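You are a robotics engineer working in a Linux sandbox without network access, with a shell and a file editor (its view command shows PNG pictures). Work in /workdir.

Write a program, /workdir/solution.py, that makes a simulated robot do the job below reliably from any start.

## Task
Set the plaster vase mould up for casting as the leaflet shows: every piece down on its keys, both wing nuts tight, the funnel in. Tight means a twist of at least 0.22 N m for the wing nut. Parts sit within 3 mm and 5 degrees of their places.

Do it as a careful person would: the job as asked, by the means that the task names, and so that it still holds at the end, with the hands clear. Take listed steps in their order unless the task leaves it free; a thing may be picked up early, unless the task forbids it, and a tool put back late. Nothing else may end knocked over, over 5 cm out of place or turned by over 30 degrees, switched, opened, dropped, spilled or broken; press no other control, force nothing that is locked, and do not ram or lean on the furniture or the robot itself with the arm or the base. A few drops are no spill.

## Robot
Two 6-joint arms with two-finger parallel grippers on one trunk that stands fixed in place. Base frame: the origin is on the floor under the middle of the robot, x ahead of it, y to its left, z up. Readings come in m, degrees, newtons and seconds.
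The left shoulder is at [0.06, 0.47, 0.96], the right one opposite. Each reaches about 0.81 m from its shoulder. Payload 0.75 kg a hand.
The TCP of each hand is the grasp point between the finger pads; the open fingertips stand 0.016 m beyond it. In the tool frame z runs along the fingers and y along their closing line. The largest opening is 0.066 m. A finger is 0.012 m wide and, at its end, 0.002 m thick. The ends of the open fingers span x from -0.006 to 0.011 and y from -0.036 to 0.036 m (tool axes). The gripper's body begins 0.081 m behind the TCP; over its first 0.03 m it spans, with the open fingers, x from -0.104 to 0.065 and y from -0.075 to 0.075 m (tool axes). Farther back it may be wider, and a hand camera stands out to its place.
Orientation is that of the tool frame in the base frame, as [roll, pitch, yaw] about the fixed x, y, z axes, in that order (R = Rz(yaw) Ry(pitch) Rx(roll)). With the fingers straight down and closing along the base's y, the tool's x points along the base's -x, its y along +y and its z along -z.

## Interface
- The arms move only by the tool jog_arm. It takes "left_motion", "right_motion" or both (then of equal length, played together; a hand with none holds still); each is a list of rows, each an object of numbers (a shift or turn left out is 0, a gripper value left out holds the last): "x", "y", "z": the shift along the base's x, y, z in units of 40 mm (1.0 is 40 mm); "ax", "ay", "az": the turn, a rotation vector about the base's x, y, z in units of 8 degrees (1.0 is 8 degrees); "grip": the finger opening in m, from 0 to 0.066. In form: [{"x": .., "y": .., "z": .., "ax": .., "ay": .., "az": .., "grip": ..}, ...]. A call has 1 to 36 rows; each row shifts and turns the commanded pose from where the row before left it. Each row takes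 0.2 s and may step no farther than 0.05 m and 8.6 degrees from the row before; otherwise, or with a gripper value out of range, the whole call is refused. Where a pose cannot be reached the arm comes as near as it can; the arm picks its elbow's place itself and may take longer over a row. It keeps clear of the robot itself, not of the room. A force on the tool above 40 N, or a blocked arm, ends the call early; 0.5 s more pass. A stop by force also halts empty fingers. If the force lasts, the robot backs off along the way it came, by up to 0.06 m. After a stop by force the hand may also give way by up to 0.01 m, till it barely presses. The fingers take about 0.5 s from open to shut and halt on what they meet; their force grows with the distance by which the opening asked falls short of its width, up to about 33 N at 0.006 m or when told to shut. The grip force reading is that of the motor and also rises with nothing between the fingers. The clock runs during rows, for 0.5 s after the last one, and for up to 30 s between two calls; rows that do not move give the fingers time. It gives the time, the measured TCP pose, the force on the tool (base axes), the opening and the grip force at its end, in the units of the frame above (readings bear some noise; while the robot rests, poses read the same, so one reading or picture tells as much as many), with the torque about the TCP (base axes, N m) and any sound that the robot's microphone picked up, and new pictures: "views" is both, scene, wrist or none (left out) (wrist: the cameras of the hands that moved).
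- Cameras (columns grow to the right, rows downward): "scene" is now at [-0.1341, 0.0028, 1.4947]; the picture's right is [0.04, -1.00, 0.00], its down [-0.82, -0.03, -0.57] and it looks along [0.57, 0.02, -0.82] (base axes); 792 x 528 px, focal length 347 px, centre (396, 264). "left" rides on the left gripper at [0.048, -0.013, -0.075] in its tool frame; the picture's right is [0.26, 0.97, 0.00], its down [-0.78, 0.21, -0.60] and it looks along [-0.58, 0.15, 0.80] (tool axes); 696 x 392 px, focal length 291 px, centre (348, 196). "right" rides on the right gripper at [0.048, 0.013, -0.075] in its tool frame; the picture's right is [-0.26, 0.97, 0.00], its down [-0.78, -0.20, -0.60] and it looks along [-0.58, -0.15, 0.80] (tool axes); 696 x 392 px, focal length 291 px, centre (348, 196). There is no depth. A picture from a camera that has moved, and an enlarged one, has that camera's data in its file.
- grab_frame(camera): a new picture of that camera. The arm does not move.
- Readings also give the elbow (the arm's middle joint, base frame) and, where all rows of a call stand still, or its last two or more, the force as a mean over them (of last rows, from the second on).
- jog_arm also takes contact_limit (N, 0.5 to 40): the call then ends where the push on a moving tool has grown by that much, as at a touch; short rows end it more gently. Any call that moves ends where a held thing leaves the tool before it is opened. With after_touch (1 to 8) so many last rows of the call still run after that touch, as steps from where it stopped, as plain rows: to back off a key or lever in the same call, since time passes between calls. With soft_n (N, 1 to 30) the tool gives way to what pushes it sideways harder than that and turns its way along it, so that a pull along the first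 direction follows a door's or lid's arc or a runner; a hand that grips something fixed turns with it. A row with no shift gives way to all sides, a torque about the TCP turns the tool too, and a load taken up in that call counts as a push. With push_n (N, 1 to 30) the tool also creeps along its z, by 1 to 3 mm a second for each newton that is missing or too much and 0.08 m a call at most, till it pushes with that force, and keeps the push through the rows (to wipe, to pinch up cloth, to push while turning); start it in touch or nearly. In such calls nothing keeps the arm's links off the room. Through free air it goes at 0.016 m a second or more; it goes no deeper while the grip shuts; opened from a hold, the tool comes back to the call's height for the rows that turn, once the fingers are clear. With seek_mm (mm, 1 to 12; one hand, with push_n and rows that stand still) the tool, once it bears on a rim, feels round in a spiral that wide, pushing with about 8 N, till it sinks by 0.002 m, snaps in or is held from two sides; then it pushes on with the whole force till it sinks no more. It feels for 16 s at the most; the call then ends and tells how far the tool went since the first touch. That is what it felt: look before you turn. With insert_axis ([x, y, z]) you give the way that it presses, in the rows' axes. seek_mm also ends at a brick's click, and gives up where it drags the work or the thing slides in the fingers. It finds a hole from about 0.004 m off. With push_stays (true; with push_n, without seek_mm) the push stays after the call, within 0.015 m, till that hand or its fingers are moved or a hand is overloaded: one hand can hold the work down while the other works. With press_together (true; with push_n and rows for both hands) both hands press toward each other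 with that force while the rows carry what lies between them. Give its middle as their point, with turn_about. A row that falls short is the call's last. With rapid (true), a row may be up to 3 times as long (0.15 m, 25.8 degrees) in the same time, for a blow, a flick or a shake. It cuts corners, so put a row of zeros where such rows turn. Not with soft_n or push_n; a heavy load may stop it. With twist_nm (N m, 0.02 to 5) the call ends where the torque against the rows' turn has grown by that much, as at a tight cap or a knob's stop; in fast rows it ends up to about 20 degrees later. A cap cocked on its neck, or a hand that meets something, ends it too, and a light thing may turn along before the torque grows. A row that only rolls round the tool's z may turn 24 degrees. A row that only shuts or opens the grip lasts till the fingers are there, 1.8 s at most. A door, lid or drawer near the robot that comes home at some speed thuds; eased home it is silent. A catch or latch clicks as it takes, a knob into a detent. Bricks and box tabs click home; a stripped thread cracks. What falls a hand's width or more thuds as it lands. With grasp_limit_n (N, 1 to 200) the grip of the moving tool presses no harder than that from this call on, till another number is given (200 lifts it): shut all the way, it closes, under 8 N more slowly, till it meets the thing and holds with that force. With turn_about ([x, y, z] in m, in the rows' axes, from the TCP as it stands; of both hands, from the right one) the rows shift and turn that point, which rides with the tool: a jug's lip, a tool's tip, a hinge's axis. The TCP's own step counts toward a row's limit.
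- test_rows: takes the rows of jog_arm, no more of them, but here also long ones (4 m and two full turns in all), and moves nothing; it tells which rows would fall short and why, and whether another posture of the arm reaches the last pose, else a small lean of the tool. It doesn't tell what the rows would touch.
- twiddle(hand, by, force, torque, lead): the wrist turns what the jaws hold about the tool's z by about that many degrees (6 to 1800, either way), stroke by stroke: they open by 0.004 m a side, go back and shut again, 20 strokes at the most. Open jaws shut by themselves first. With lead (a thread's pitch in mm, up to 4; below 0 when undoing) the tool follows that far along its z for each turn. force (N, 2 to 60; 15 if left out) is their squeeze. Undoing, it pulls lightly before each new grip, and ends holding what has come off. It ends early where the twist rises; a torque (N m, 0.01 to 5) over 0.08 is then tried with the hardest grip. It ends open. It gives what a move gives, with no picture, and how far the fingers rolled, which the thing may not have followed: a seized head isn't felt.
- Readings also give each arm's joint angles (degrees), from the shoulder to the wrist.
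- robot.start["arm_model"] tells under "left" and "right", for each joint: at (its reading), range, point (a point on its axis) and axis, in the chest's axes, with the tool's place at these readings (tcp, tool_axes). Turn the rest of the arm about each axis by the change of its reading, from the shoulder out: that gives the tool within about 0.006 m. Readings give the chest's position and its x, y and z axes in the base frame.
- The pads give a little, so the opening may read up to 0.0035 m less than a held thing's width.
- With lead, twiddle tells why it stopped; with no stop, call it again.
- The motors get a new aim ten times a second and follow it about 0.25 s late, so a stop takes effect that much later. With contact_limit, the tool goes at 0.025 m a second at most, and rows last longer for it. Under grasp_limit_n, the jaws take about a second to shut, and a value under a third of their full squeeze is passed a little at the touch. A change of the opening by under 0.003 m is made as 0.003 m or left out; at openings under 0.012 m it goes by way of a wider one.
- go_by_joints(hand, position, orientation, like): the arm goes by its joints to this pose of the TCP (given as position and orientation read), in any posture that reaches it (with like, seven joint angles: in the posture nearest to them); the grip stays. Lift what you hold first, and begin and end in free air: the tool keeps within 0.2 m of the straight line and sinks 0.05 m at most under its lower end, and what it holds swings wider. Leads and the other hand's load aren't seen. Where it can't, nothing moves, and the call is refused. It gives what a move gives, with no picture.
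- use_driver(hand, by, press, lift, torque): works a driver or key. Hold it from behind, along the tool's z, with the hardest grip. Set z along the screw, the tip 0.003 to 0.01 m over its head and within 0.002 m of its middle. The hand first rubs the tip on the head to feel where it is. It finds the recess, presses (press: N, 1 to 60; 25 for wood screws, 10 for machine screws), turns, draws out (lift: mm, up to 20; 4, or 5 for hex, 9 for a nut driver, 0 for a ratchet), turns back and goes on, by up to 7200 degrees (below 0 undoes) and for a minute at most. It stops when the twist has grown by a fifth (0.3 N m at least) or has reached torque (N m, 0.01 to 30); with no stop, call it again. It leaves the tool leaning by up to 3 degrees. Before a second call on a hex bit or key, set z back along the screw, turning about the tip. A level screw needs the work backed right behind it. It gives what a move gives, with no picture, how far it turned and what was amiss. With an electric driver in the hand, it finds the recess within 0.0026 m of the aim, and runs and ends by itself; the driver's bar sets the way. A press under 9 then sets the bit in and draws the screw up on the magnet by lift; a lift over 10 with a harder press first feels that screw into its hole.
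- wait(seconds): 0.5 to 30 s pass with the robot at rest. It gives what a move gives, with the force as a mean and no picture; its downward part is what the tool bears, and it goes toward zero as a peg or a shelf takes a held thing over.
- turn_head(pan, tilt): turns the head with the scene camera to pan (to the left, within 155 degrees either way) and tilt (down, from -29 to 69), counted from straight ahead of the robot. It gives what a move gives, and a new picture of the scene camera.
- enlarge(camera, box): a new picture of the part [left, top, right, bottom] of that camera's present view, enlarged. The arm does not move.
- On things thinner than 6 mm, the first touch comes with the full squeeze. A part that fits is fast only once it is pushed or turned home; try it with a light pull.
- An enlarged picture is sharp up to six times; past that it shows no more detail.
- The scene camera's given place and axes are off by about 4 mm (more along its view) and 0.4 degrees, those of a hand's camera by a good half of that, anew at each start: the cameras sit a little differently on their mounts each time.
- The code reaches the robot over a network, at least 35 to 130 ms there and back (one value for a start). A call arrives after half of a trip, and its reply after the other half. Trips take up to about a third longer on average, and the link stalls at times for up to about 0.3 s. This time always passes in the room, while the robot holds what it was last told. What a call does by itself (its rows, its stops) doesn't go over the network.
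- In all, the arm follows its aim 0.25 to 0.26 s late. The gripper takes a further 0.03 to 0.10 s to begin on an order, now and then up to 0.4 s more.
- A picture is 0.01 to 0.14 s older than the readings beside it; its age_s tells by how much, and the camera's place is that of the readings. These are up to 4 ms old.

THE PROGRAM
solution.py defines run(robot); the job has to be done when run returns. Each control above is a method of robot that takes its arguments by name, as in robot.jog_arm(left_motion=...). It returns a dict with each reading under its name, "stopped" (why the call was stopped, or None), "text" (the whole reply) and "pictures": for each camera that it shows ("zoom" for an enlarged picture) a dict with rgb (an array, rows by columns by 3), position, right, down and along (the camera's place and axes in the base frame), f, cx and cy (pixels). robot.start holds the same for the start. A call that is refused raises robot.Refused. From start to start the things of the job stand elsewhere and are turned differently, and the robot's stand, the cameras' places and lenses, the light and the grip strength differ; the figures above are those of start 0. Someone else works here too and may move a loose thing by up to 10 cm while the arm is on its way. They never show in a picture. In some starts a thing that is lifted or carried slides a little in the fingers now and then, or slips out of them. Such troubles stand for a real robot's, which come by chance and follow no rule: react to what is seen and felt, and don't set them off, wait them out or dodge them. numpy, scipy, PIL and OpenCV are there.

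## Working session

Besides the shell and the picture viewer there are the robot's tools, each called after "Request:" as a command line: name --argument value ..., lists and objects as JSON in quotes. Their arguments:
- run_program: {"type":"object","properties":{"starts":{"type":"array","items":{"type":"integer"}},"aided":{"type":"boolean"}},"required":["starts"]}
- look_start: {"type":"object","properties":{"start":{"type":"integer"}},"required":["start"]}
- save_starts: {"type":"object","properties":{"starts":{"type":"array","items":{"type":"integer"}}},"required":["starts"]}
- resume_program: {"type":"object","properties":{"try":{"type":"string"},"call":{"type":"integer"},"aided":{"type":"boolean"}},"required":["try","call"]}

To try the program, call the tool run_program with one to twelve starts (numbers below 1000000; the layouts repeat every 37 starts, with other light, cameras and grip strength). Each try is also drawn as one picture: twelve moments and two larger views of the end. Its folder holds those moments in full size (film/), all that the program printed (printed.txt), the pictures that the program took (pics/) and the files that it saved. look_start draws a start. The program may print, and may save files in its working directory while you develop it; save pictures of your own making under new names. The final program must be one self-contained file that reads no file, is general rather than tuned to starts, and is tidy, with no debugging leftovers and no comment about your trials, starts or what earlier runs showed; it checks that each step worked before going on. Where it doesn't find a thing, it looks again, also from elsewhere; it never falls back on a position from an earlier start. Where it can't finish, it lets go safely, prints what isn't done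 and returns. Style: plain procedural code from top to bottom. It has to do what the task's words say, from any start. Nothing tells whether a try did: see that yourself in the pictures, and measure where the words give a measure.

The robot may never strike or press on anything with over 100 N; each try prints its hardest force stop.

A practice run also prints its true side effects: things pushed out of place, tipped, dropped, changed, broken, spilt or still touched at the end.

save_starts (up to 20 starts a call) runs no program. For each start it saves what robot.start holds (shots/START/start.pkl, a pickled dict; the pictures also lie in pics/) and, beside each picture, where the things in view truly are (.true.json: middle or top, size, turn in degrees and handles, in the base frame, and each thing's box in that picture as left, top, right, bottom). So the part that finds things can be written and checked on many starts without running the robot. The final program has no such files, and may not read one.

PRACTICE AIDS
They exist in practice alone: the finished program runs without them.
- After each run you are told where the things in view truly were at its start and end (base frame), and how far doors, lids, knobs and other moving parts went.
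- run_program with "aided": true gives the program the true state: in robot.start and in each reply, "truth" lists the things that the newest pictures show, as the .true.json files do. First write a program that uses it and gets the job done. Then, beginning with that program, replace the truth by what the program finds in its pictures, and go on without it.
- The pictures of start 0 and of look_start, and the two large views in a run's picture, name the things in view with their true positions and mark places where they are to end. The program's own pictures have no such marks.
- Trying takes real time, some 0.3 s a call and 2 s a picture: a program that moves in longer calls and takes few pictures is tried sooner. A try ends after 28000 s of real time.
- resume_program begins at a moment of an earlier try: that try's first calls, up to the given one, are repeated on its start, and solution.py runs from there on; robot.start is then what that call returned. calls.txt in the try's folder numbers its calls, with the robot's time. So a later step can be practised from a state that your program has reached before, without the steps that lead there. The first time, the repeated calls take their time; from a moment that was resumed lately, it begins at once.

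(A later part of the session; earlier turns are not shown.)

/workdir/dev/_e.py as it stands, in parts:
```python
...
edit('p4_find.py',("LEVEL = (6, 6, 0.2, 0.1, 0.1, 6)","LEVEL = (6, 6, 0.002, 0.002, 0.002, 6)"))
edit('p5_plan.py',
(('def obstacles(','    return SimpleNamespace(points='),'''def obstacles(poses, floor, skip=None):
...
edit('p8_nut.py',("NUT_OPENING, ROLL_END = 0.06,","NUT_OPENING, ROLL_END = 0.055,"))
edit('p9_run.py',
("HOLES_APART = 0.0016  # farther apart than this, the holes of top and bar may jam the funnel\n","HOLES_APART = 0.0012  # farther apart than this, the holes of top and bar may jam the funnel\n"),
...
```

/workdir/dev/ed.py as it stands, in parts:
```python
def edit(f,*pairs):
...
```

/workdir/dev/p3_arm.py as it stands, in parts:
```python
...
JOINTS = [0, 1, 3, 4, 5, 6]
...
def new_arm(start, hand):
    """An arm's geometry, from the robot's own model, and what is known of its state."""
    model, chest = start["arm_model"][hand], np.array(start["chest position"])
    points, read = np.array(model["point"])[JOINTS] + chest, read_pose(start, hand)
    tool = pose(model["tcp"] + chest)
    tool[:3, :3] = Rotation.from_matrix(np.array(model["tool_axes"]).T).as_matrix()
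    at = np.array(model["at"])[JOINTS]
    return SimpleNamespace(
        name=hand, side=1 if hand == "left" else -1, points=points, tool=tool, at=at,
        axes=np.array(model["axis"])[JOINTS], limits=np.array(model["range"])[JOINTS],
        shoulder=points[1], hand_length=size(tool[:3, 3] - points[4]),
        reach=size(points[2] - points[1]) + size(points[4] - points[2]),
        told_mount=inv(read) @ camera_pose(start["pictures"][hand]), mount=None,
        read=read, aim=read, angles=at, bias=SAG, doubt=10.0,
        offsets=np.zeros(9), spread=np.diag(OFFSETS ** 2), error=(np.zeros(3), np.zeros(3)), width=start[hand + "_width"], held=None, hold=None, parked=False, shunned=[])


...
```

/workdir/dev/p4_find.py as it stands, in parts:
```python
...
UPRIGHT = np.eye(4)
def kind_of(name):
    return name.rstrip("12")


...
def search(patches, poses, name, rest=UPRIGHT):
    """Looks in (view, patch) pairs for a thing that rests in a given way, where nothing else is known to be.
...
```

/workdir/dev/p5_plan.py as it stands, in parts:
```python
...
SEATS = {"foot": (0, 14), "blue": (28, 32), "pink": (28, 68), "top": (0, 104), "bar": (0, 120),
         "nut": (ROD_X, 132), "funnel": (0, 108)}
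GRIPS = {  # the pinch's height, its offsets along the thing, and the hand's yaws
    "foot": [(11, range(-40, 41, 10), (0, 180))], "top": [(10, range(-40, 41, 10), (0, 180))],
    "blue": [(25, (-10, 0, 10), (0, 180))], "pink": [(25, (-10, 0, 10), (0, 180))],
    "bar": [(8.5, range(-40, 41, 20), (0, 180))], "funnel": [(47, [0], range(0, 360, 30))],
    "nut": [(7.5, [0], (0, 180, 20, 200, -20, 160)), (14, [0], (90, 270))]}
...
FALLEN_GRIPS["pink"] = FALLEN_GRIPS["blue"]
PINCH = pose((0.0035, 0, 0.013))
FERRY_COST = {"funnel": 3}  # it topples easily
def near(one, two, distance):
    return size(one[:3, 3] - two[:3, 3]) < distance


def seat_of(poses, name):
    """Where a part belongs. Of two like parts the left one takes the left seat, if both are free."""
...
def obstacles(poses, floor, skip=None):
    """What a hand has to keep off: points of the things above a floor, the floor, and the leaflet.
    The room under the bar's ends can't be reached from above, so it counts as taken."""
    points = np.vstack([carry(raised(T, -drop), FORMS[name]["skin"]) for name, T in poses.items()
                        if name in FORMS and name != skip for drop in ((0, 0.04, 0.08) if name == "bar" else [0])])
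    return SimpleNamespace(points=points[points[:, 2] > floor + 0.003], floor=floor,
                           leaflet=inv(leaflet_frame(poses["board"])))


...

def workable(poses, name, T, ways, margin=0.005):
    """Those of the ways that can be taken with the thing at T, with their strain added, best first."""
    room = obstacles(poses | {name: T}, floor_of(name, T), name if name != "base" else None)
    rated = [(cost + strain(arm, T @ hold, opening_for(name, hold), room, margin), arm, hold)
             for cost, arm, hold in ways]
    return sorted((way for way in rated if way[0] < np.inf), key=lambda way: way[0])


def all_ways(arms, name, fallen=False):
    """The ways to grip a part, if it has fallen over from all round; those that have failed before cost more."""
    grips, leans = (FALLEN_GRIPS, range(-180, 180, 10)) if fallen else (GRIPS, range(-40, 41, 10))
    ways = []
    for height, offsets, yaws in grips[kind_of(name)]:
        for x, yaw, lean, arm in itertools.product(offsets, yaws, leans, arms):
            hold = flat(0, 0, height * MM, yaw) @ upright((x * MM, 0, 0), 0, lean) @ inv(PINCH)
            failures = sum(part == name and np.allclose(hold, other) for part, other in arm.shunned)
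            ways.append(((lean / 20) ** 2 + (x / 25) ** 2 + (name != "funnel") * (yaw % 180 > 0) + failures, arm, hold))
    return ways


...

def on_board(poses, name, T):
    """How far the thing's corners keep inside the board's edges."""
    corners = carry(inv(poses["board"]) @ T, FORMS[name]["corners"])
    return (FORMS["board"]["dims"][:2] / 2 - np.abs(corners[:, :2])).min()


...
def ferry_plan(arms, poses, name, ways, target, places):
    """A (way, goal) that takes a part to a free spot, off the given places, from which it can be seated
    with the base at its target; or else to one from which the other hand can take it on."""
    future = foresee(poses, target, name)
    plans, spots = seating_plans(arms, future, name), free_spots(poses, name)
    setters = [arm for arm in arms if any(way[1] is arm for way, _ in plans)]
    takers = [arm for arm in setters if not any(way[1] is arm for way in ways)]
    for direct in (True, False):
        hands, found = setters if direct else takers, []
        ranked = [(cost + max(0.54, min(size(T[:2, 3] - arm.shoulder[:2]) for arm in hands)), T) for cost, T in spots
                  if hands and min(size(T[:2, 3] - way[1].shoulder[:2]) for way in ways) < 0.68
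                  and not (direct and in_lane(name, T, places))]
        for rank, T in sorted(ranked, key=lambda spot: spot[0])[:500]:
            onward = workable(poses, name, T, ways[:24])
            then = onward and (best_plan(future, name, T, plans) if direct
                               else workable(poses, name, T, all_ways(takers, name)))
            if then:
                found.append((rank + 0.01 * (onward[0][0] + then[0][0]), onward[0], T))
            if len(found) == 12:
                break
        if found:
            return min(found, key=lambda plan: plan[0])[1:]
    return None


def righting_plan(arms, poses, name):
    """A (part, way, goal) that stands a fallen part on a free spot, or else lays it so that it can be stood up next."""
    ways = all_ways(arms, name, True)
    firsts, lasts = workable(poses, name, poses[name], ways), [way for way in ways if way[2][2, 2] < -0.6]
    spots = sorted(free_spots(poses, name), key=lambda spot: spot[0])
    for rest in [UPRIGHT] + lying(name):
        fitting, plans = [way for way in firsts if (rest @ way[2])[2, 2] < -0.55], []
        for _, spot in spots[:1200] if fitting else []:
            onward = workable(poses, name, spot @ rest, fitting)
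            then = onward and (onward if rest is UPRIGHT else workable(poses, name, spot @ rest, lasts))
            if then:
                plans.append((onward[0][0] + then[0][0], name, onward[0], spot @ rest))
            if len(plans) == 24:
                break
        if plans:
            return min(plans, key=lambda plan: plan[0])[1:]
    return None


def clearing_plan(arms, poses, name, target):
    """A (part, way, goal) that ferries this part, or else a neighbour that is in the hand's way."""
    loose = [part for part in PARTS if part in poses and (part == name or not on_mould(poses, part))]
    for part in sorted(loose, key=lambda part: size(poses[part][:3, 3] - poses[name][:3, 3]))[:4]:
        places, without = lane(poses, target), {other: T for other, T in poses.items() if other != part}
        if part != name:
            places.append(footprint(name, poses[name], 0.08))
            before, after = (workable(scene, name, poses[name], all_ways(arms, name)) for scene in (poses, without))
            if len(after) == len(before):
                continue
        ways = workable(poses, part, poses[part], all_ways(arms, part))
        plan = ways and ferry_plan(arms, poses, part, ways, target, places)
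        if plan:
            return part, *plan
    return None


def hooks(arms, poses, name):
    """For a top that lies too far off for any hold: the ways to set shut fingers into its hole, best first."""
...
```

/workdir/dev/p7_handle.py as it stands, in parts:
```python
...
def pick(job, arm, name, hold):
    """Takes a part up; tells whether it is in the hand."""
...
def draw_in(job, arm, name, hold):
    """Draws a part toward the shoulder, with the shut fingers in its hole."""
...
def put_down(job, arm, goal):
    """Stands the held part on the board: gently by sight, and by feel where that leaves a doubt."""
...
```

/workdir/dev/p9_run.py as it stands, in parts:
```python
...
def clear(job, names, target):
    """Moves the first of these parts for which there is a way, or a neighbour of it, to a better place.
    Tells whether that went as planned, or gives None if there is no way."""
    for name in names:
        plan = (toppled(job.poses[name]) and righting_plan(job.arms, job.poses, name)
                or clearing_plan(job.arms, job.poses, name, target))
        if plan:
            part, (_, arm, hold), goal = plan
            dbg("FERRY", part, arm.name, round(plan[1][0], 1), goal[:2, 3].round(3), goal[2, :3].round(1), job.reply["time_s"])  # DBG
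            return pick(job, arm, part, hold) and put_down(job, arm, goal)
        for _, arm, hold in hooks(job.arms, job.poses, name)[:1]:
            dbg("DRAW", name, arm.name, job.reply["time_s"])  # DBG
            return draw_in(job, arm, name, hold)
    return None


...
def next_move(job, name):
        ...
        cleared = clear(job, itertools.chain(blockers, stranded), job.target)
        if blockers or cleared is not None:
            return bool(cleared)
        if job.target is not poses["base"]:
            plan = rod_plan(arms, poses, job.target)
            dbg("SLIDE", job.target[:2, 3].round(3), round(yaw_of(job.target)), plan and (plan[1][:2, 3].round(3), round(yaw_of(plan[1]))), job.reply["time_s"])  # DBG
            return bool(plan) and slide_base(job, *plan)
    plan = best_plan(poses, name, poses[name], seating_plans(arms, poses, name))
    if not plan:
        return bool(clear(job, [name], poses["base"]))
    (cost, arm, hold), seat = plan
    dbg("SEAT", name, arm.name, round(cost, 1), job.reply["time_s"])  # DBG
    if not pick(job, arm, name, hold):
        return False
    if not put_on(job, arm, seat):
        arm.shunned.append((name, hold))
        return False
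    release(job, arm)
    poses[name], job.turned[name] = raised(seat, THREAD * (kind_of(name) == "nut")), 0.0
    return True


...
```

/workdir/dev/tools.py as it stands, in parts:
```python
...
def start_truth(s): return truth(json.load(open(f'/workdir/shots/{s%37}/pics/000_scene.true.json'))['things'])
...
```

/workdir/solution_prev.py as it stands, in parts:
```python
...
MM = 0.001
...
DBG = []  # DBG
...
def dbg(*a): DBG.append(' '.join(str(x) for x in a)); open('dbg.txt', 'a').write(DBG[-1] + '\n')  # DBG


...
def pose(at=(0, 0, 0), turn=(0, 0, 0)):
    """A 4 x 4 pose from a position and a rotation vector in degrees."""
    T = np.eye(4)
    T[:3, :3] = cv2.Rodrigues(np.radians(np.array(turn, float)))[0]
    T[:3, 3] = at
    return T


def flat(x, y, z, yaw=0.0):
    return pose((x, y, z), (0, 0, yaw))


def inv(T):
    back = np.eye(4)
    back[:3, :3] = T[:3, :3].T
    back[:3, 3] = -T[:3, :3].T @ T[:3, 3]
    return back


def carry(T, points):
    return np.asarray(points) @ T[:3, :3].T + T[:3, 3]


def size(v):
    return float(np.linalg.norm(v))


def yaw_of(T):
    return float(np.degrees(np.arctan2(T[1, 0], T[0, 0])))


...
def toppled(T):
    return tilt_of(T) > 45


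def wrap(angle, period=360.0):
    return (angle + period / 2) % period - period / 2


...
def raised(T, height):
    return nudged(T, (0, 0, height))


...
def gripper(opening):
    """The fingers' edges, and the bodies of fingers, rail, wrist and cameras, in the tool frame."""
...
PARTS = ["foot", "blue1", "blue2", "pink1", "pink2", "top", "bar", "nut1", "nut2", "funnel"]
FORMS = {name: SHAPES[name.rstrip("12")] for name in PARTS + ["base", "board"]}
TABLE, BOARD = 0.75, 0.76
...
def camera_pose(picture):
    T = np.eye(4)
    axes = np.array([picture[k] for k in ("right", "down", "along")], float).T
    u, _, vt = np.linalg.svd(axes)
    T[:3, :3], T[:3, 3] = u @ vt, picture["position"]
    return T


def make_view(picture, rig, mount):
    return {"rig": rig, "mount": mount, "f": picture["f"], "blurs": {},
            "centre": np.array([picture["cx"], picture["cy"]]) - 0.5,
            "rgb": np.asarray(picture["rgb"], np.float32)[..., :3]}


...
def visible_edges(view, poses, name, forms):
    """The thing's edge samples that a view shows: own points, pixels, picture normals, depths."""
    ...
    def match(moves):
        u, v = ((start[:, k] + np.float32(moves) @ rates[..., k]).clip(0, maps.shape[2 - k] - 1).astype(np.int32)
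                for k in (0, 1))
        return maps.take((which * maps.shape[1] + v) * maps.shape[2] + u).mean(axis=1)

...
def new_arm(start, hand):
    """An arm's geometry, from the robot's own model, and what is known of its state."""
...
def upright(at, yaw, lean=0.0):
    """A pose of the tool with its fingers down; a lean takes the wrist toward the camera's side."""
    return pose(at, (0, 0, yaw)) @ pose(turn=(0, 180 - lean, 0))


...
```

View /tmp/a.png

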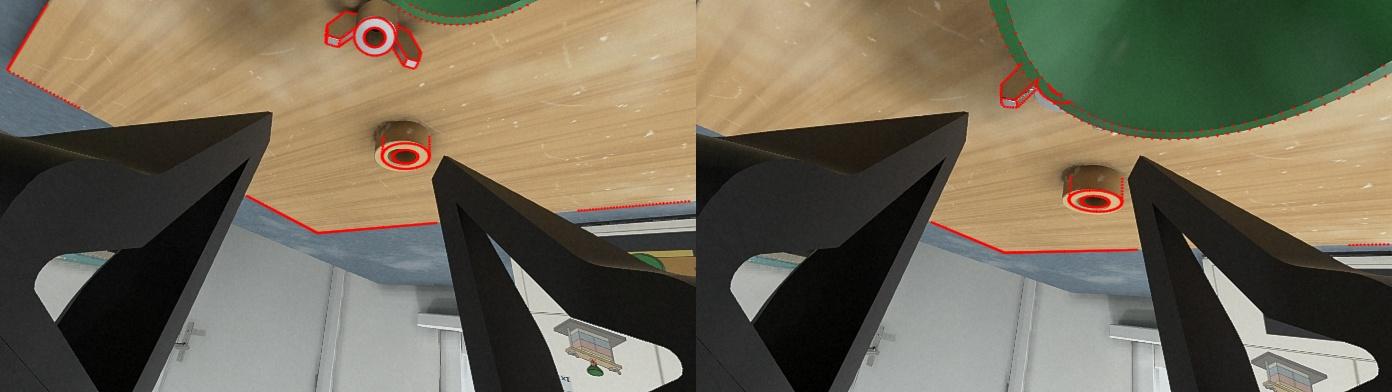

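```bash
cd /workdir/dev
python3 - <<'E'
exec(open('/workdir/dev/tools.py').read())
for s in range(24):
    P=start_truth(s); B=P['board']; o=[]
    for n in ('base','foot','bar','top','funnel','nut1','nut2'):
        d=(P[n][:2,3]-B[:2,3])*1000; r=min(size(P[n][:2,3]-(.06,y)) for y in(.47,-.47))
        o.append(f"{d[0]:4.0f},{d[1]:4.0f},{wrap(yaw_of(P[n])+90,180):3.0f}"+(f" r{r*100:.0f}" if n not in('foot',) else ''))
    h=max(min(size(P[n][:2,3]-(.06,y)) for y in(.47,-.47)) for n in PARTS[1:5])
    print(f"{s:2d} {B[0,3]:.2f} {B[1,3]:5.2f} h{h*100:.0f}|",'|'.join(o))
st=pickle.load(open('/workdir/shots/23/start.pkl','rb')); a=new_arm(st,'left'); print(a.limits)
for s in range(24):
    st=pickle.load(open(f'/workdir/shots/{s}/start.pkl','rb')); print(np.round(st['chest position'],3),end=' ')
E
```

```text
 0 0.49  0.08 h57|   40,   0,  0 r61|-100, 200,  0|-154, -35,-11 r51|-113,-315,-69 r39|  88,-209, 86 r62| 108,-152,-61 r67|-153,-191, 53 r45
 1 0.49  0.09 h56|   40,   1,  0 r60|-144, 139, 26|-152, -73, -8 r53|  99,-296, 87 r59| 111,-152, 13 r67| -59,-185, 61 r52| -13,-301, 82 r49
 2 0.49  0.08 h57|   40,   0,  0 r61|-123, 168, -3|-100,   0,  0 r51| 146,-260,-88 r64| -58,-223,-30 r50|  51,-295, -3 r54| -49,-289,-58 r46
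 3 0.42 -0.06 h58|   44,  29, 75 r60|-101, 199,  0|-100,  -1,  0 r49|  96,-298, 44 r47| -86,-332,-84 r29|-145,-296,-17 r25| -11,-298,-15 r37
 4 0.49  0.08 h57|   40,   0,  0 r61|-100, 200,  0|-100,   0,  0 r51| 100,-200,  0 r64|-170, -36,-39 r50|-111,-246, 63 r44| -46,-307, 68 r45
 5 0.43  0.08 h51|    6, -16,  0 r55|-121, 295, -5|-130,  28, -5 r43|  13,-297, 82 r46|  -2,-167,-59 r53|  95,-154, 55 r61| -91,-137, 59 r50
 6 0.47  0.11 h55|   40,  -1,  0 r58|-140, 167, 28| -53,-206, -3 r52|  83,-303,-77 r57|-158,-194,-15 r46|-132,-307,-68 r39|-103, -92, 18 r55
 7 0.43 -0.06 h59|   40,   1,  0 r59|-107, 248, -1|-100,  24, 31 r52| 125,-279, -4 r52|  11,-259, 76 r42| 137,-105, 39 r60| 134, -34,-67 r63
 8 0.48  0.02 h59|   -2, -13,  6 r62|-122, 300, 68|-123,  83, -5 r47|  96,-202, -1 r59| -69,-168,-56 r48|-158,-257, 30 r35|  15,-272, 77 r49
 9 0.44 -0.07 h60|   40,   0,  0 r58|-118, 211, 11|-112,  12, 34 r49| -98,-323,-82 r29|  13,-324,-73 r40|-144,-251, 49 r28| -55,-143,-74 r41
10 0.43  0.04 h53|   40,   1,  0 r59|-145, 225,-12| -73,  16, -1 r51|  90,-297,-13 r51| 174,-267,-72 r60|-140,  15, 70 r48|-142,-177, 20 r40
11 0.49  0.10 h56|   40,   0,  0 r60| -97, 331, -4|-100,   1,  0 r50|-137,-319, 24 r38| -19,-173, 44 r57|  52,-279,-89 r56| -20,-311, 80 r48
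12 0.48  0.12 h54|   40,   1,  1 r58|-116, 263, 11| -86, -17,  4 r50| 113,-299,-19 r60| -23,-208,-32 r55| 135,  17,-84 r65|-167,-317, 30 r37
13 0.49 -0.02 h61|   40,   0,  0 r65| -99, 201,  0|-100,   1,  0 r55|  56,-289, 79 r51| -93,-347,-63 r35| -49,-133, 30 r49| -39,-259, 38 r43
14 0.54 -0.02 h66|   40,   0,  0 r69|-100, 200,  0|-147, -62, -1 r51|  86,-287,-10 r59| -24,-226, 45 r51| 103,-183,-20 r64| -17,-157,-14 r55
15 0.48  0.07 h57|   40,  -1, -1 r61|-142, 171, -2|-100,   2, -1 r51|-160,-313,  1 r35|-124,-129,-88 r51|  11,-262,-24 r52| -42,-122, -3 r57
16 0.44  0.03 h55|   40,   0,  0 r61|-135, 274,-86|-100,   0,  0 r52| 161,-275, 83 r59|-104,-148,-30 r45|-177, -84, 10 r46| -20,-265,-21 r43
17 0.48  0.00 h59|   40,   0,  0 r65|-124, 177,-32|-115, -52, 21 r52|  -2,-319,-22 r44|-102,-281,-31 r37|  95,-252, 71 r56| 105,-208,-84 r58
18 0.42  0.04 h53|   40,   0,  0 r59|-128, 299, 88|-100,   0,  0 r50|  90,-283, 36 r51|-159,-216, 60 r36| -14,-297,-29 r41|  -8,-140,-23 r52
19 0.48  0.06 h57|   40,   0,  0 r62|-106, 272, -5|-125,  -1, 29 r51|-107,-241,-12 r43|  62,-303, -6 r54| -92,-125, 52 r52| -97,-333,-71 r38
20 0.48  0.07 h57|   40,   0,  0 r61|-120, 290, 67|-100,   0,  0 r52|  84,-256, 11 r58| -63,-148,-10 r53|-153,-226,-36 r41|-159,-145, 51 r47
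21 0.49  0.13 h55|   40,   0,  0 r58|-151, 274,-14|-110,  -5,-42 r47|  99,-294,-14 r61| 102,-163, 37 r69|  -8,-315,-23 r51|-182,-306,-15 r38
22 0.49  0.05 h58|   40,   0,  0 r63|-101, 199,  0| -84, -86, -7 r55|  95,-225, 56 r60|-156,-297, 46 r35| -72,-308, 57 r41|-172,-178,-60 r43
23 0.49 -0.07 h64|   40,   0,  0 r62|-128, 216,  0|-147,  25,-19 r51|  39,-310,-25 r48|-143,-109, -9 r41| 105,-192,-52 r57| -42,-314,-12 r40
[[-175.  175.]
 [-104.   70.]
 [   2.  178.]
 [-175.  175.]
 [-105.  126.]
 [-175.  175.]]
[0.   0.   0.96] [0.   0.   0.96] [-0.   -0.    0.96] [-0.    0.    0.96] [0.   0.   0.96] [0.   0.   0.96] [0.   0.   0.96] [ 0.   -0.    0.96] [ 0.   -0.    0.96] [-0.   -0.    0.96] [-0.   -0.    0.96] [ 0.   -0.    0.96] [-0.    0.    0.96] [ 0.   -0.    0.96] [-0.    0.    0.96] [ 0.   -0.    0.96] [0.   0.   0.96] [0.   0.   0.96] [ 0.   -0.    0.96] [ 0.   -0.    0.96] [-0.   -0.    0.96] [ 0.   -0.    0.96] [ 0.   -0.    0.96] [-0.   -0.    0.96] 
```

```bash
cd /workdir/dev; cat > /tmp/nutview.py <<'E'
import re,glob
rows=[]
for f in sorted(glob.glob('/workdir/runs/02[1357]_start*/dbg.txt')):
    L=open(f).read().split('\n')
    for i,l in enumerate(L):
        m=re.match(r'SEAT (nut\d) (\w+) ([\d.]+)',l)
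        if not m: continue
        seg=[]
        for k in L[i+1:]:
            if k.startswith('CALL'): break
            seg.append(k)
        loads=[k for k in seg if k.strip().startswith('load')]; lowers=[k for k in seg if k.strip().startswith('lower')]
        if not loads: continue
        ld=loads[min(1,len(loads)-1)]
        c={a:int(n) for a,s,n in re.findall(r'(\w+):([\d.]+)/(\d+)',ld)}
        tot=sum(n for a,n in c.items() if a in('base','foot','blue1','blue2','pink1','pink2','top','bar'))
        mo=[k for k in seg if k.strip().startswith('mould '+m[1])]
        ok=bool(mo) and re.search(r' 1 \[',mo[0]) is not None
        rows.append((tot,c.get('bar',0),c.get('H'+m[1],0),m[2][0],m[3],len(lowers),ok,any('SETBACK' in k for k in seg),f.split('/')[-2]))
for r in sorted(rows):
    if r[0]<700 or r[5]>2 or r[7]: print(*r)
print(len(rows), sum(r[0]>=700 for r in rows))
E
python3 /tmp/nutview.py; grep -n "dbg(" p6_look.py | cut -c1-260
```

```text
0 0 96 r 4.5 1 False True 025_start119
0 0 121 r 4.5 1 False True 025_start119
82 22 0 r 4.6 1 True False 027_start19
97 31 0 r 4.6 1 False False 027_start21
98 29 0 r 4.5 7 False True 025_start119
111 20 0 r 4.5 7 False True 025_start119
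114 28 0 r 4.5 6 False True 025_start119
126 112 0 r 5.5 1 True False 025_start113
135 94 0 r 4.5 1 True False 025_start111
139 53 89 l 3.7 1 False True 021_start4
149 108 14 r 4.6 5 True False 025_start115
151 63 98 l 0.1 1 False True 021_start5
151 119 0 r 3.8 1 True False 027_start18
152 57 0 r 7.2 1 True False 025_start112
152 61 18 l 1.3 1 False False 021_start11
155 120 0 r 4.2 1 True False 025_start122
158 117 0 r 4.5 5 True False 023_start41
159 109 0 r 3.7 1 True False 023_start39
165 91 246 l 1.0 1 True False 023_start43
169 115 0 r 4.1 1 True False 023_start37
177 46 132 r 5.0 1 True False 025_start114
177 114 0 r 1.0 1 True False 025_start118
179 55 140 r 4.9 1 True False 023_start40
182 122 22 r 1.0 2 True False 023_start44
189 106 200 r 1.7 1 False False 021_start2
189 121 25 r 1.0 2 True False 027_start17
201 123 83 r 0.7 1 True False 025_start120
209 128 36 r 1.8 1 True False 027_start13
210 126 18 r 2.1 2 True False 023_start46
250 110 0 l 6.3 1 True False 025_start117
263 227 0 r 7.8 1 True False 023_start38
273 51 144 l 1.3 1 True False 023_start48
361 105 95 r 0.0 1 True False 027_start21
371 110 98 r 0.3 1 True False 025_start114
382 107 92 r 0.0 1 True False 027_start19
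394 135 124 r 0.3 1 True False 023_start40
405 218 121 l 0.0 1 False False 021_start4
427 121 85 r 0.1 1 True False 027_start13
451 109 61 l 0.0 2 False False 021_start2
454 98 42 l 1.7 1 False False 021_start10
461 115 93 r 0.1 1 True False 025_start120
461 119 57 r 0.1 2 True False 023_start46
464 112 91 r 0.0 1 True False 027_start18
472 111 83 r 0.0 1 True False 023_start39
472 239 123 l 0.0 1 False False 021_start1
474 115 103 r 0.0 1 True False 025_start113
493 119 79 r 0.0 4 False False 021_start10
496 136 158 r 0.2 6 False True 025_start115
510 118 93 r 0.0 2 True False 027_start22
525 186 100 r 0.0 1 True False 023_start38
535 164 29 r 1.0 1 True False 027_start17
541 109 44 l 0.0 2 False False 021_start8
553 221 0 r 3.2 1 True False 023_start43
562 137 152 r 0.3 6 False True 025_start115
574 357 90 l 7.3 1 True False 027_start15
600 130 68 r 0.9 1 True False 023_start48
604 143 159 r 0.2 6 False True 025_start115
622 134 52 r 0.3 1 True False 023_start47
624 206 49 r 2.8 1 True False 025_start117
630 315 0 l 3.5 1 True False 025_start116
644 119 217 l 4.2 1 False False 021_start1
658 312 23 l 1.0 1 True False 027_start20
680 138 49 r 0.3 4 True False 025_start115
990 161 127 r 0.0 5 False True 021_start8
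993 154 126 r 0.0 5 False True 021_start8
996 157 114 r 0.0 5 False True 021_start8
999 164 127 r 0.0 5 False True 021_start8
1010 194 131 r 0.0 5 False True 021_start8
1014 170 122 r 0.0 5 False True 021_start8
1015 181 120 r 0.0 5 False True 021_start8
90 27
82:    dbg("mount", arm.name, round(share, 2), *((g * k).round(2) for g, k in zip(gap(poses["camera"], arm.told_mount), (1000, 1))))  # DBG
104:    dbg("   hold", round(share, 2), *((g * k).round(1) for g, k in zip(gap(poses[name], inv(arm.hold)), (1000, 1))))  # DBG
121:    dbg("   sight", round(share, 2), (error[0] / MM).round(1), error[1].round(1), "off", ((error[0] - arm.error[0]) / MM).round(1), (error[1] - arm.error[1]).round(1), "L" * int(telling))  # DBG
151:    dbg("   thing", *((g * k).round(1) for g, k in zip(gap(poses[name], job.poses[name]), (1000, 1))), ' '.join(f"{n}:{s:.2f}/{c}" for (v, n), (s, c) in zip(links, support) if c))  # DBG
179:    dbg("   load", ' '.join(f"{'H' if v is head else ''}{n}:{s:.2f}/{c}" for (v, n), (s, c) in zip(links, support) if c and (v is view or n == name)))  # DBG
209:    dbg("  firm", ' '.join(f"{n}:{s:.2f}{(gap(poses[n], seat_of(poses, n))[0][:2] / MM).round(1)}" for (_, n), (s, c) in list(zip(links, support))[1:] if s < 0.7 or n in ("top", "bar")))  # DBG
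217:            dbg("  mould", name, round(share, 2), len(results), *((g * k).round(1) for g, k in zip(gap(poses[name], seat_of(poses, name)), (1000, 1))))  # DBG
239:        if share is not None and share <= enough(name, T): dbg("  gone", name, round(share, 2))  # DBG
```

```bash
cd /workdir/dev; cat > /tmp/vt.py <<'E'
import os; os.environ['OMP_NUM_THREADS']='1'
exec(open('/workdir/dev/tools.py').read())
st=pickle.load(open('/workdir/shots/21/start.pkl','rb'))
P={'base':flat(0,0,BOARD)}
for n in PARTS[:7]:
    x,z=SEATS[kind_of(n)]; P[n]=P['base']@flat(0,0,0,180*n.endswith('2'))@pose((x*MM,0,z*MM))
for hand in('left','right'):
  a=new_arm(st,hand); v=make_view(st['pictures'][hand],'hand',a.told_mount)
  for nm,(h,y0,w) in {'hub':(7.5,0,.017),'wing':(14,90,.039)}.items():
    print(hand,nm,'yaw:',*[f'{y:7d}' for y in range(0,360,30)]); t0=time.time()
    for lean in range(-40,41,20):
        row=[]
        for yaw in range(0,360,30):
            nut=flat(.076,0,BOARD+.132+.022,yaw-y0); hold=flat(0,0,h*MM,y0)@upright((0,0,0),0,lean)@inv(PINCH)
            Q=P|{'nut1':nut,'hand':nut@hold}; F=FORMS|{'hand':gripper(w)}
            c={n:len(visible_edges(v,Q,n,F)[0]) for n in P}
            row.append(f"{sum(c.values()):4d}/{c['bar']:3d}")
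        print(f'   {lean:4d}    ',*row)
  print(time.time()-t0)
print(upright((0,0,0),0,0))
E
python3 /tmp/vt.py
```

```text
left hub yaw:       0      30      60      90     120     150     180     210     240     270     300     330
    -40      274/114  457/179  518/255  385/171  164/ 49  147/ 58  132/108  143/ 42   98/ 24  260/149  330/181  241/ 92
    -20      194/ 57  286/105  485/233  529/211  301/ 39  288/ 90  268/144  165/ 45  289/ 44  340/170  280/ 96  208/ 54
      0      141/ 57  188/107  440/243 1228/353  669/144  502/137  618/245  473/112 1021/197  414/235  189/108  144/ 60
     20      111/ 81  163/115  277/224  866/372 1028/253  529/158  622/230  843/154  753/331  300/227  175/114  131/103
     40      128/ 83  151/113  246/208  499/336  902/391  567/191  390/162  644/250  572/435  223/184  144/106  145/104
left wing yaw:       0      30      60      90     120     150     180     210     240     270     300     330
    -40      375/151  585/220  627/279  476/160  320/107  324/160  321/185  255/ 97  166/ 55  298/133  414/196  356/135
    -20      227/ 83  330/131  558/257  582/208  380/ 71  491/196  507/253  263/105  301/ 60  373/171  314/121  246/ 80
      0      156/ 69  197/117  449/255 1232/367  682/154  656/256  766/335  507/153  974/153  397/237  196/118  162/ 75
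     20      103/ 79  148/108  309/216  883/386  972/236  639/253  743/335  819/171  653/298  324/215  156/107  125/ 99
     40      116/ 77  134/100  212/179  439/327  833/381  594/225  467/243  534/207  519/413  184/150  127/ 94  129/ 96
0.7393512725830078
right hub yaw:       0      30      60      90     120     150     180     210     240     270     300     330
    -40      279/107  245/ 96  325/170  274/165  112/ 23  142/ 41  136/109  143/ 59  163/ 48  395/178  533/255  471/184
    -20      185/ 60  213/ 54  290/101  357/175  316/ 53  175/ 45  270/143  291/ 92  309/ 40  540/217  499/237  301/112
      0      145/ 60  149/ 64  200/113  444/240 1067/229  505/118  630/240  522/142  686/152 1252/360  478/249  199/112
     20      118/ 84  137/104  190/117  318/233  815/351  879/158  631/230  539/157 1063/266  915/374  294/231  173/118
     40      134/ 85  150/107  149/109  236/193  600/443  690/277  400/157  593/201  944/413  531/342  261/219  158/118
right wing yaw:       0      30      60      90     120     150     180     210     240     270     300     330
    -40      387/154  362/140  380/191  302/137  162/ 54  247/ 91  310/183  320/159  262/ 88  485/163  631/281  585/219
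    -20      212/ 85  248/ 79  326/126  394/187  307/ 60  257/100  497/247  500/195  386/ 72  592/215  574/262  339/136
      0      158/ 70  165/ 77  209/122  425/244 1000/164  517/149  783/337  676/257  699/161 1250/368  487/263  208/120
     20      108/ 80  127/ 98  165/110  292/229  698/306  848/172  759/334  651/251 1008/248  862/387  326/223  157/112
     40      118/ 79  132/ 98  134/ 99  195/161  532/420  565/226  469/239  608/233  868/394  459/332  223/188  138/104
0.7634921073913574
[[-1.  0.  0.  0.]
 [ 0.  1.  0.  0.]
 [-0.  0. -1.  0.]
 [ 0.  0.  0.  1.]]
```

```bash
cd /workdir/dev; cat ed.py; cat > /tmp/e1.py <<'E'
from ed import edit
edit('p5_plan.py',
(('GRIPS = {  # the pinch','PINCH = pose'),'''GRIPS = {  # the pinch's height, its offsets along the thing, the hand's yaws, and a cost
    "foot": [(11, range(-40, 41, 10), (0, 180), 0)], "top": [(10, range(-40, 41, 10), (0, 180), 0)],
    "blue": [(25, (-10, 0, 10), (0, 180), 0)], "pink": [(25, (-10, 0, 10), (0, 180), 0)],
    "bar": [(8.5, range(-40, 41, 20), (0, 180), 0)], "funnel": [(47, [0], range(0, 360, 30), 0)],
    "nut": [(7.5, [0], (0, 180), 0), (7.5, [0], (20, 200, -20, 160), 1), (14, [0], (90, 270), 1)]}
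FERRY_GRIPS = GRIPS | {kind: GRIPS[kind] + [(23, (-21, 21), (90, 270), 4)] for kind in ("blue", "pink")}
FERRY_GRIPS["nut"] = GRIPS["nut"] + [(17, [0], (90, 270), 3)]
FALLEN_GRIPS = {kind: [(18, [0], (0, 180), 0), (18, (-22, 22), (90, 270), 1)] for kind in ("blue", "pink")}
FALLEN_GRIPS["funnel"] = [(47, [0], (0, 180), 0)]
ROOMY, TIGHT = 0.005, 0.002  # the margins of a plan, and of one for which there is no such room
'''),
('''    The room under the bar's ends can't be reached from above, so it counts as taken."""
    points = np.vstack([carry(raised(T, -drop), FORMS[name]["skin"]) for name, T in poses.items()
                        if name in FORMS and name != skip for drop in ((0, 0.04, 0.08) if name == "bar" else [0])])
''','''    The room under the bar's ends can't be reached from above, so it counts as taken; the funnel topples
    at a touch, so it counts as larger than it is."""
    bulks = {"bar": [pose(-drop * Z) for drop in (0, 0.04, 0.08)], "funnel": [np.diag([1.25, 1.25, 1.1, 1])]}
    points = np.vstack([carry(T @ bulk, FORMS[name]["skin"]) for name, T in poses.items()
                        if name in FORMS and name != skip for bulk in bulks.get(name, [UPRIGHT])])
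'''),
('def workable(poses, name, T, ways, margin=0.005):','def workable(poses, name, T, ways, margin=ROOMY):'),
(('def all_ways(','def on_board('),'''def all_ways(arms, name, grips=GRIPS, most_lean=40):
    """The ways to grip a part; those that have failed before cost more."""
    ways = []
    for height, offsets, yaws, cost in grips[kind_of(name)]:
        for x, yaw, lean, arm in itertools.product(offsets, yaws, range(-most_lean, most_lean + 1, 10), arms):
            hold = flat(0, 0, height * MM, yaw) @ upright((x * MM, 0, 0), 0, lean) @ inv(PINCH)
            failures = sum(part == name and np.allclose(hold, other) for part, other in arm.shunned)
            ways.append((cost + (lean / 20) ** 2 + (x / 25) ** 2 + failures, arm, hold))
    return ways


def mould_in_view(arm, poses, seat, hold):
    """How many edge samples of the mould a hand's camera shows past the fingers, as they hold a nut over its seat."""
    key = tuple((inv(seat_of(poses, "nut1")) @ seat @ hold)[:3, :3].round(1).flat), near(seat, seat_of(poses, "nut1"), 0.03)
    if key not in arm.outlooks:
        scene = {name: poses[name] for name in ["base"] + PARTS[:7] if name in poses} | {"hand": raised(seat @ hold, 0.02)}
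        forms = FORMS | {"hand": gripper(0.017)}
        arm.outlooks[key] = sum(len(visible_edges(arm.view, scene, name, forms)[0]) for name in scene if name != "hand")
    return arm.outlooks[key]


def seating_plans(arms, poses, name, margin=ROOMY):
    """All (way, seat) by which the part could be set on its seat, whatever its present place.
    A nut is set on by the hand's camera alone, so that has to show enough of the mould."""
    step, ways = 30 if kind_of(name) == "nut" else max(FORMS[name]["period"], 60), all_ways(arms, name)
    seats = [seat_of(poses, name) @ flat(0, 0, 0, yaw) for yaw in range(0, 360, step)]
    plans = []
    for seat in seats:
        for cost, arm, hold in workable(poses, name, seat, ways, margin):
            blind = max(0.0, 1 - mould_in_view(arm, poses, seat, hold) / 600) if kind_of(name) == "nut" else 0.0
            if blind < 0.58 or margin == TIGHT:
                plans.append(((cost + 6 * blind ** 2, arm, hold), seat))
    return plans


def best_plan(poses, name, T, plans, margin=ROOMY):
    """The cheapest of the (way, goal) plans by which the part can be picked up at T, or None."""
    best = {}
    for way, goal in sorted(plans, key=lambda plan: -plan[0][0]):
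        best[way[1].name, id(way[2])] = way, goal
    ways = workable(poses, name, T, [way for way, _ in best.values()], margin)
    return (ways[0], best[ways[0][1].name, id(ways[0][2])][1]) if ways else None


'''),
('found.append((rank + 0.01 * (onward[0][0] + then[0][0]), onward[0], T))\n            if len(found) == 12:',
 'found.append((rank + 0.02 * (onward[0][0] + then[0][0]), onward[0], T))\n            if len(found) == 24:'),
('ways = all_ways(arms, name, True)','ways = all_ways(arms, name, FALLEN_GRIPS, 180)'),
('def clearing_plan(arms, poses, name, target):','def clearing_plan(arms, poses, name, target, margin):'),
('''            before, after = (workable(scene, name, poses[name], all_ways(arms, name)) for scene in (poses, without))
''','''            before, after = (workable(scene, name, poses[name], all_ways(arms, name, FERRY_GRIPS, 50), margin)
                             for scene in (poses, without))
'''),
('ways = workable(poses, part, poses[part], all_ways(arms, part))','ways = workable(poses, part, poses[part], all_ways(arms, part, FERRY_GRIPS, 50), margin)'),
)
edit('p3_arm.py',
('''        told_mount=inv(read) @ camera_pose(start["pictures"][hand]), mount=None,
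''','''        told_mount=mount, mount=None, view=make_view(start["pictures"][hand], "hand", mount), outlooks={},
'''),
('''    at = np.array(model["at"])[JOINTS]
''','''    at, mount = np.array(model["at"])[JOINTS], inv(read) @ camera_pose(start["pictures"][hand])
'''))
edit('p9_run.py',
(('    for name in names:\n        plan = (toppled','    return None\n\n\ndef still'),'''    for name in names:
        for margin in (ROOMY, TIGHT):
            plan = (toppled(job.poses[name]) and righting_plan(job.arms, job.poses, name)
                    or clearing_plan(job.arms, job.poses, name, target, margin))
            if plan:
                part, (_, arm, hold), goal = plan
                dbg("FERRY", part, arm.name, round(plan[1][0], 1), goal[:2, 3].round(3), goal[2, :3].round(1), "TIGHT" * (margin == TIGHT), job.reply["time_s"])  # DBG
                return pick(job, arm, part, hold) and put_down(job, arm, goal)
            for _, arm, hold in hooks(job.arms, job.poses, name)[:1]:
                dbg("DRAW", name, arm.name, job.reply["time_s"])  # DBG
                return draw_in(job, arm, name, hold)
'''),
('''    if not plan:
        return bool(clear(job, [name], poses["base"]))
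''','''    if not plan:
        cleared = clear(job, [name], poses["base"])
        plan = cleared is None and best_plan(poses, name, poses[name], seating_plans(arms, poses, name, TIGHT), TIGHT)
        if not plan:
            return bool(cleared)
        dbg("TIGHT")  # DBG
'''))
E
python3 - <<'E'
import sys; sys.path.insert(0,'/workdir/dev'); exec(open('/tmp/e1.py').read())
E
sed -n 30,200p tools.py
```

```text
def edit(f,*pairs):
    s=open(f).read()
    for a,b in pairs:
        if isinstance(a,tuple):
            i=s.index(a[0]); j=s.index(a[1],i) if a[1] else len(s); s=s[:i]+b+s[j:]
        else:
            assert s.count(a)==1,(f,a,s.count(a)); s=s.replace(a,b)
    open(f,'w').write(s)
    im=np.full((330,620,3),255,'uint8'); px=lambda p:(int(310-p[1]*600),int(330-(p[0]-.18)*600))
    for n,T in list(P.items())+list(extra):
        k=n.rstrip('12*')
        if k not in SHAPES: continue
        d=SHAPES[k]['dims']/2
        c=carry(T,np.array([[1,1,0],[1,-1,0],[-1,-1,0],[-1,1,0]])*d)
        col=(255,0,0) if n.endswith('*') else {'blue':(0,0,255),'pink':(255,0,255),'top':(200,200,0),'funnel':(0,160,0),'bar':(140,70,0),'board':(255,170,0)}.get(k,(0,0,0))
        cv2.polylines(im,[np.array([px(p) for p in c])],True,col,1,cv2.LINE_AA)
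        if k in('blue','pink'):
            c=carry(T,[[0,0,0],[.028,0,0]]); cv2.line(im,px(c[0]),px(c[1]),(255,0,0))
        if k=='board': cv2.circle(im,px(carry(T,[.2,0,0])),9,col)
    for y in(.47,-.47): cv2.circle(im,px((.06,y)),int(.59*600),(180,180,180))
    cv2.putText(im,title,(5,15),0,.5,(0,0,0)); return im
def grid(ims,cols,path):
    h=max(i.shape[0] for i in ims); w=max(i.shape[1] for i in ims)
    out=np.zeros((h*((len(ims)+cols-1)//cols),w*cols,3),'uint8')
    for k,i in enumerate(ims): out[k//cols*h:k//cols*h+i.shape[0],k%cols*w:k%cols*w+i.shape[1]]=i
    Image.fromarray(out).save(path)
def dbg(*a): DBG.append(' '.join(str(x) for x in a))
def show(*a,**k): pass
def keep_sight(*a): pass
class Replay:
    def __init__(self,run,call):
        self.dir=f'/workdir/runs/{run}/pics/'; self.call=call
        self.first=int(open(f'/workdir/runs/{run}/first').read()) if glob.glob(f'/workdir/runs/{run}/first') else 0
    def pic(self,cam):
        self.call+=1; return loadpic(self.dir+f'{self.call-self.first:03d}_{cam}')
    def grab_frame(self,camera): return {'pictures':{camera:self.pic(camera)}}
    def enlarge(self,camera,box): return {'pictures':{'zoom':self.pic('zoom')}}
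def load_sight(run,f,done):
    kind,poses,arm,args=pickle.load(open(f,'rb')); call=int(f[:-4].split('_')[-1])
    st=pickle.load(open(sorted(glob.glob(f'/workdir/runs/{run}/state_*.pkl'))[0],'rb'))
    return kind,SimpleNamespace(robot=Replay(run,call),poses=poses,done=set(done),whole=st['whole'],arms=[arm]),arm,args
class Seq:
    """robot that replays the given pictures"""
    def __init__(self,paths): self.paths=list(paths)
    def grab_frame(self,camera): return {'pictures':{camera:loadpic(self.paths.pop(0))}}
    def enlarge(self,camera,box): return {'pictures':{'zoom':loadpic(self.paths.pop(0))}}
def sights(run):
    """all sights of a run, by order: (file, kind, job, arm, args)"""
    import os
    d=f'/workdir/runs/{run}/'
    pics=sorted((p[:-4] for p in glob.glob(d+'pics/*.png')),key=lambda p:int(os.path.basename(p).split('_')[0]))
    idx=[k for k,p in enumerate(pics) if p.endswith(('left','right'))][2:]
    st=pickle.load(open(sorted(glob.glob(d+'state_*.pkl'))[0],'rb')); at=0
    for f in sorted(glob.glob(d+'s[0-9]*.pkl')):
        kind,poses,arm,args=pickle.load(open(f,'rb'))[:4]
        off=lambda k:size(np.array(json.load(open(pics[k]+'.json'))['position'])-(arm.read@arm.told_mount)[:3,3])
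        while at<len(idx) and (off(idx[at])>0.004 or not pics[idx[at]].endswith(arm.name)): at+=1
        if at==len(idx): return
        k=idx[at]; at+=1
        done={n for n in PARTS if is_seated(poses,n) and n!=arm.held and kind_of(n)!='nut'}
        yield os.path.basename(f),kind,SimpleNamespace(robot=Seq(pics[k:k+2]),poses=poses,done=done,whole=st['whole'],arms=[arm],turned={'nut1':0.,'nut2':0.}),arm,args
def mould_views(run):
    """(state, view) for each checkpoint with parts on the base"""
    import os
    d=f'/workdir/runs/{run}/'
    pics=sorted((os.path.basename(p)[:-4] for p in glob.glob(d+'pics/*.png')),key=lambda p:int(p.split('_')[0]))
    zs={int(p.split('_')[0]):p for p in pics if p.endswith('zoom')}
    last=[zs[n] for n in zs if all(n-k in zs for k in (1,2,3)) and n+1 not in zs]
    sts=[pickle.load(open(f,'rb')) for f in sorted(glob.glob(d+'state_*.pkl'),key=lambda f:int(f[:-4].split('_')[-1]))]
    sts=[s for s in sts if any(on_mould(s['poses'],n) for n in PARTS)]
    return [(s,make_view(loadpic(d+'pics/'+p),'head',np.eye(4))) for s,p in zip(sts,last)]
def stack_offsets(s,view):
    poses=dict(s['poses']); names=[n for n in PARTS[:7] if n in s['done']]
    for n in names: poses[n]=seat_of(poses,n)@flat(0,0,0,180*(abs(wrap(yaw_of(poses[n])-yaw_of(seat_of(poses,n))))>90))
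    seats={n:poses[n] for n in names}
    free={'head':(poses['head'],(4,4,4,.4,.4,.4))}|{n:(poses[n],(2,2,.05,.05,.05,2)) for n in names}
    sup=fit([(view,n) for n in ['base']+names],poses,FORMS,free,(2,1.2,.7,.4,.3,.25))
    return {n:gap(poses[n],seats[n]) for n in names},sup,poses
```

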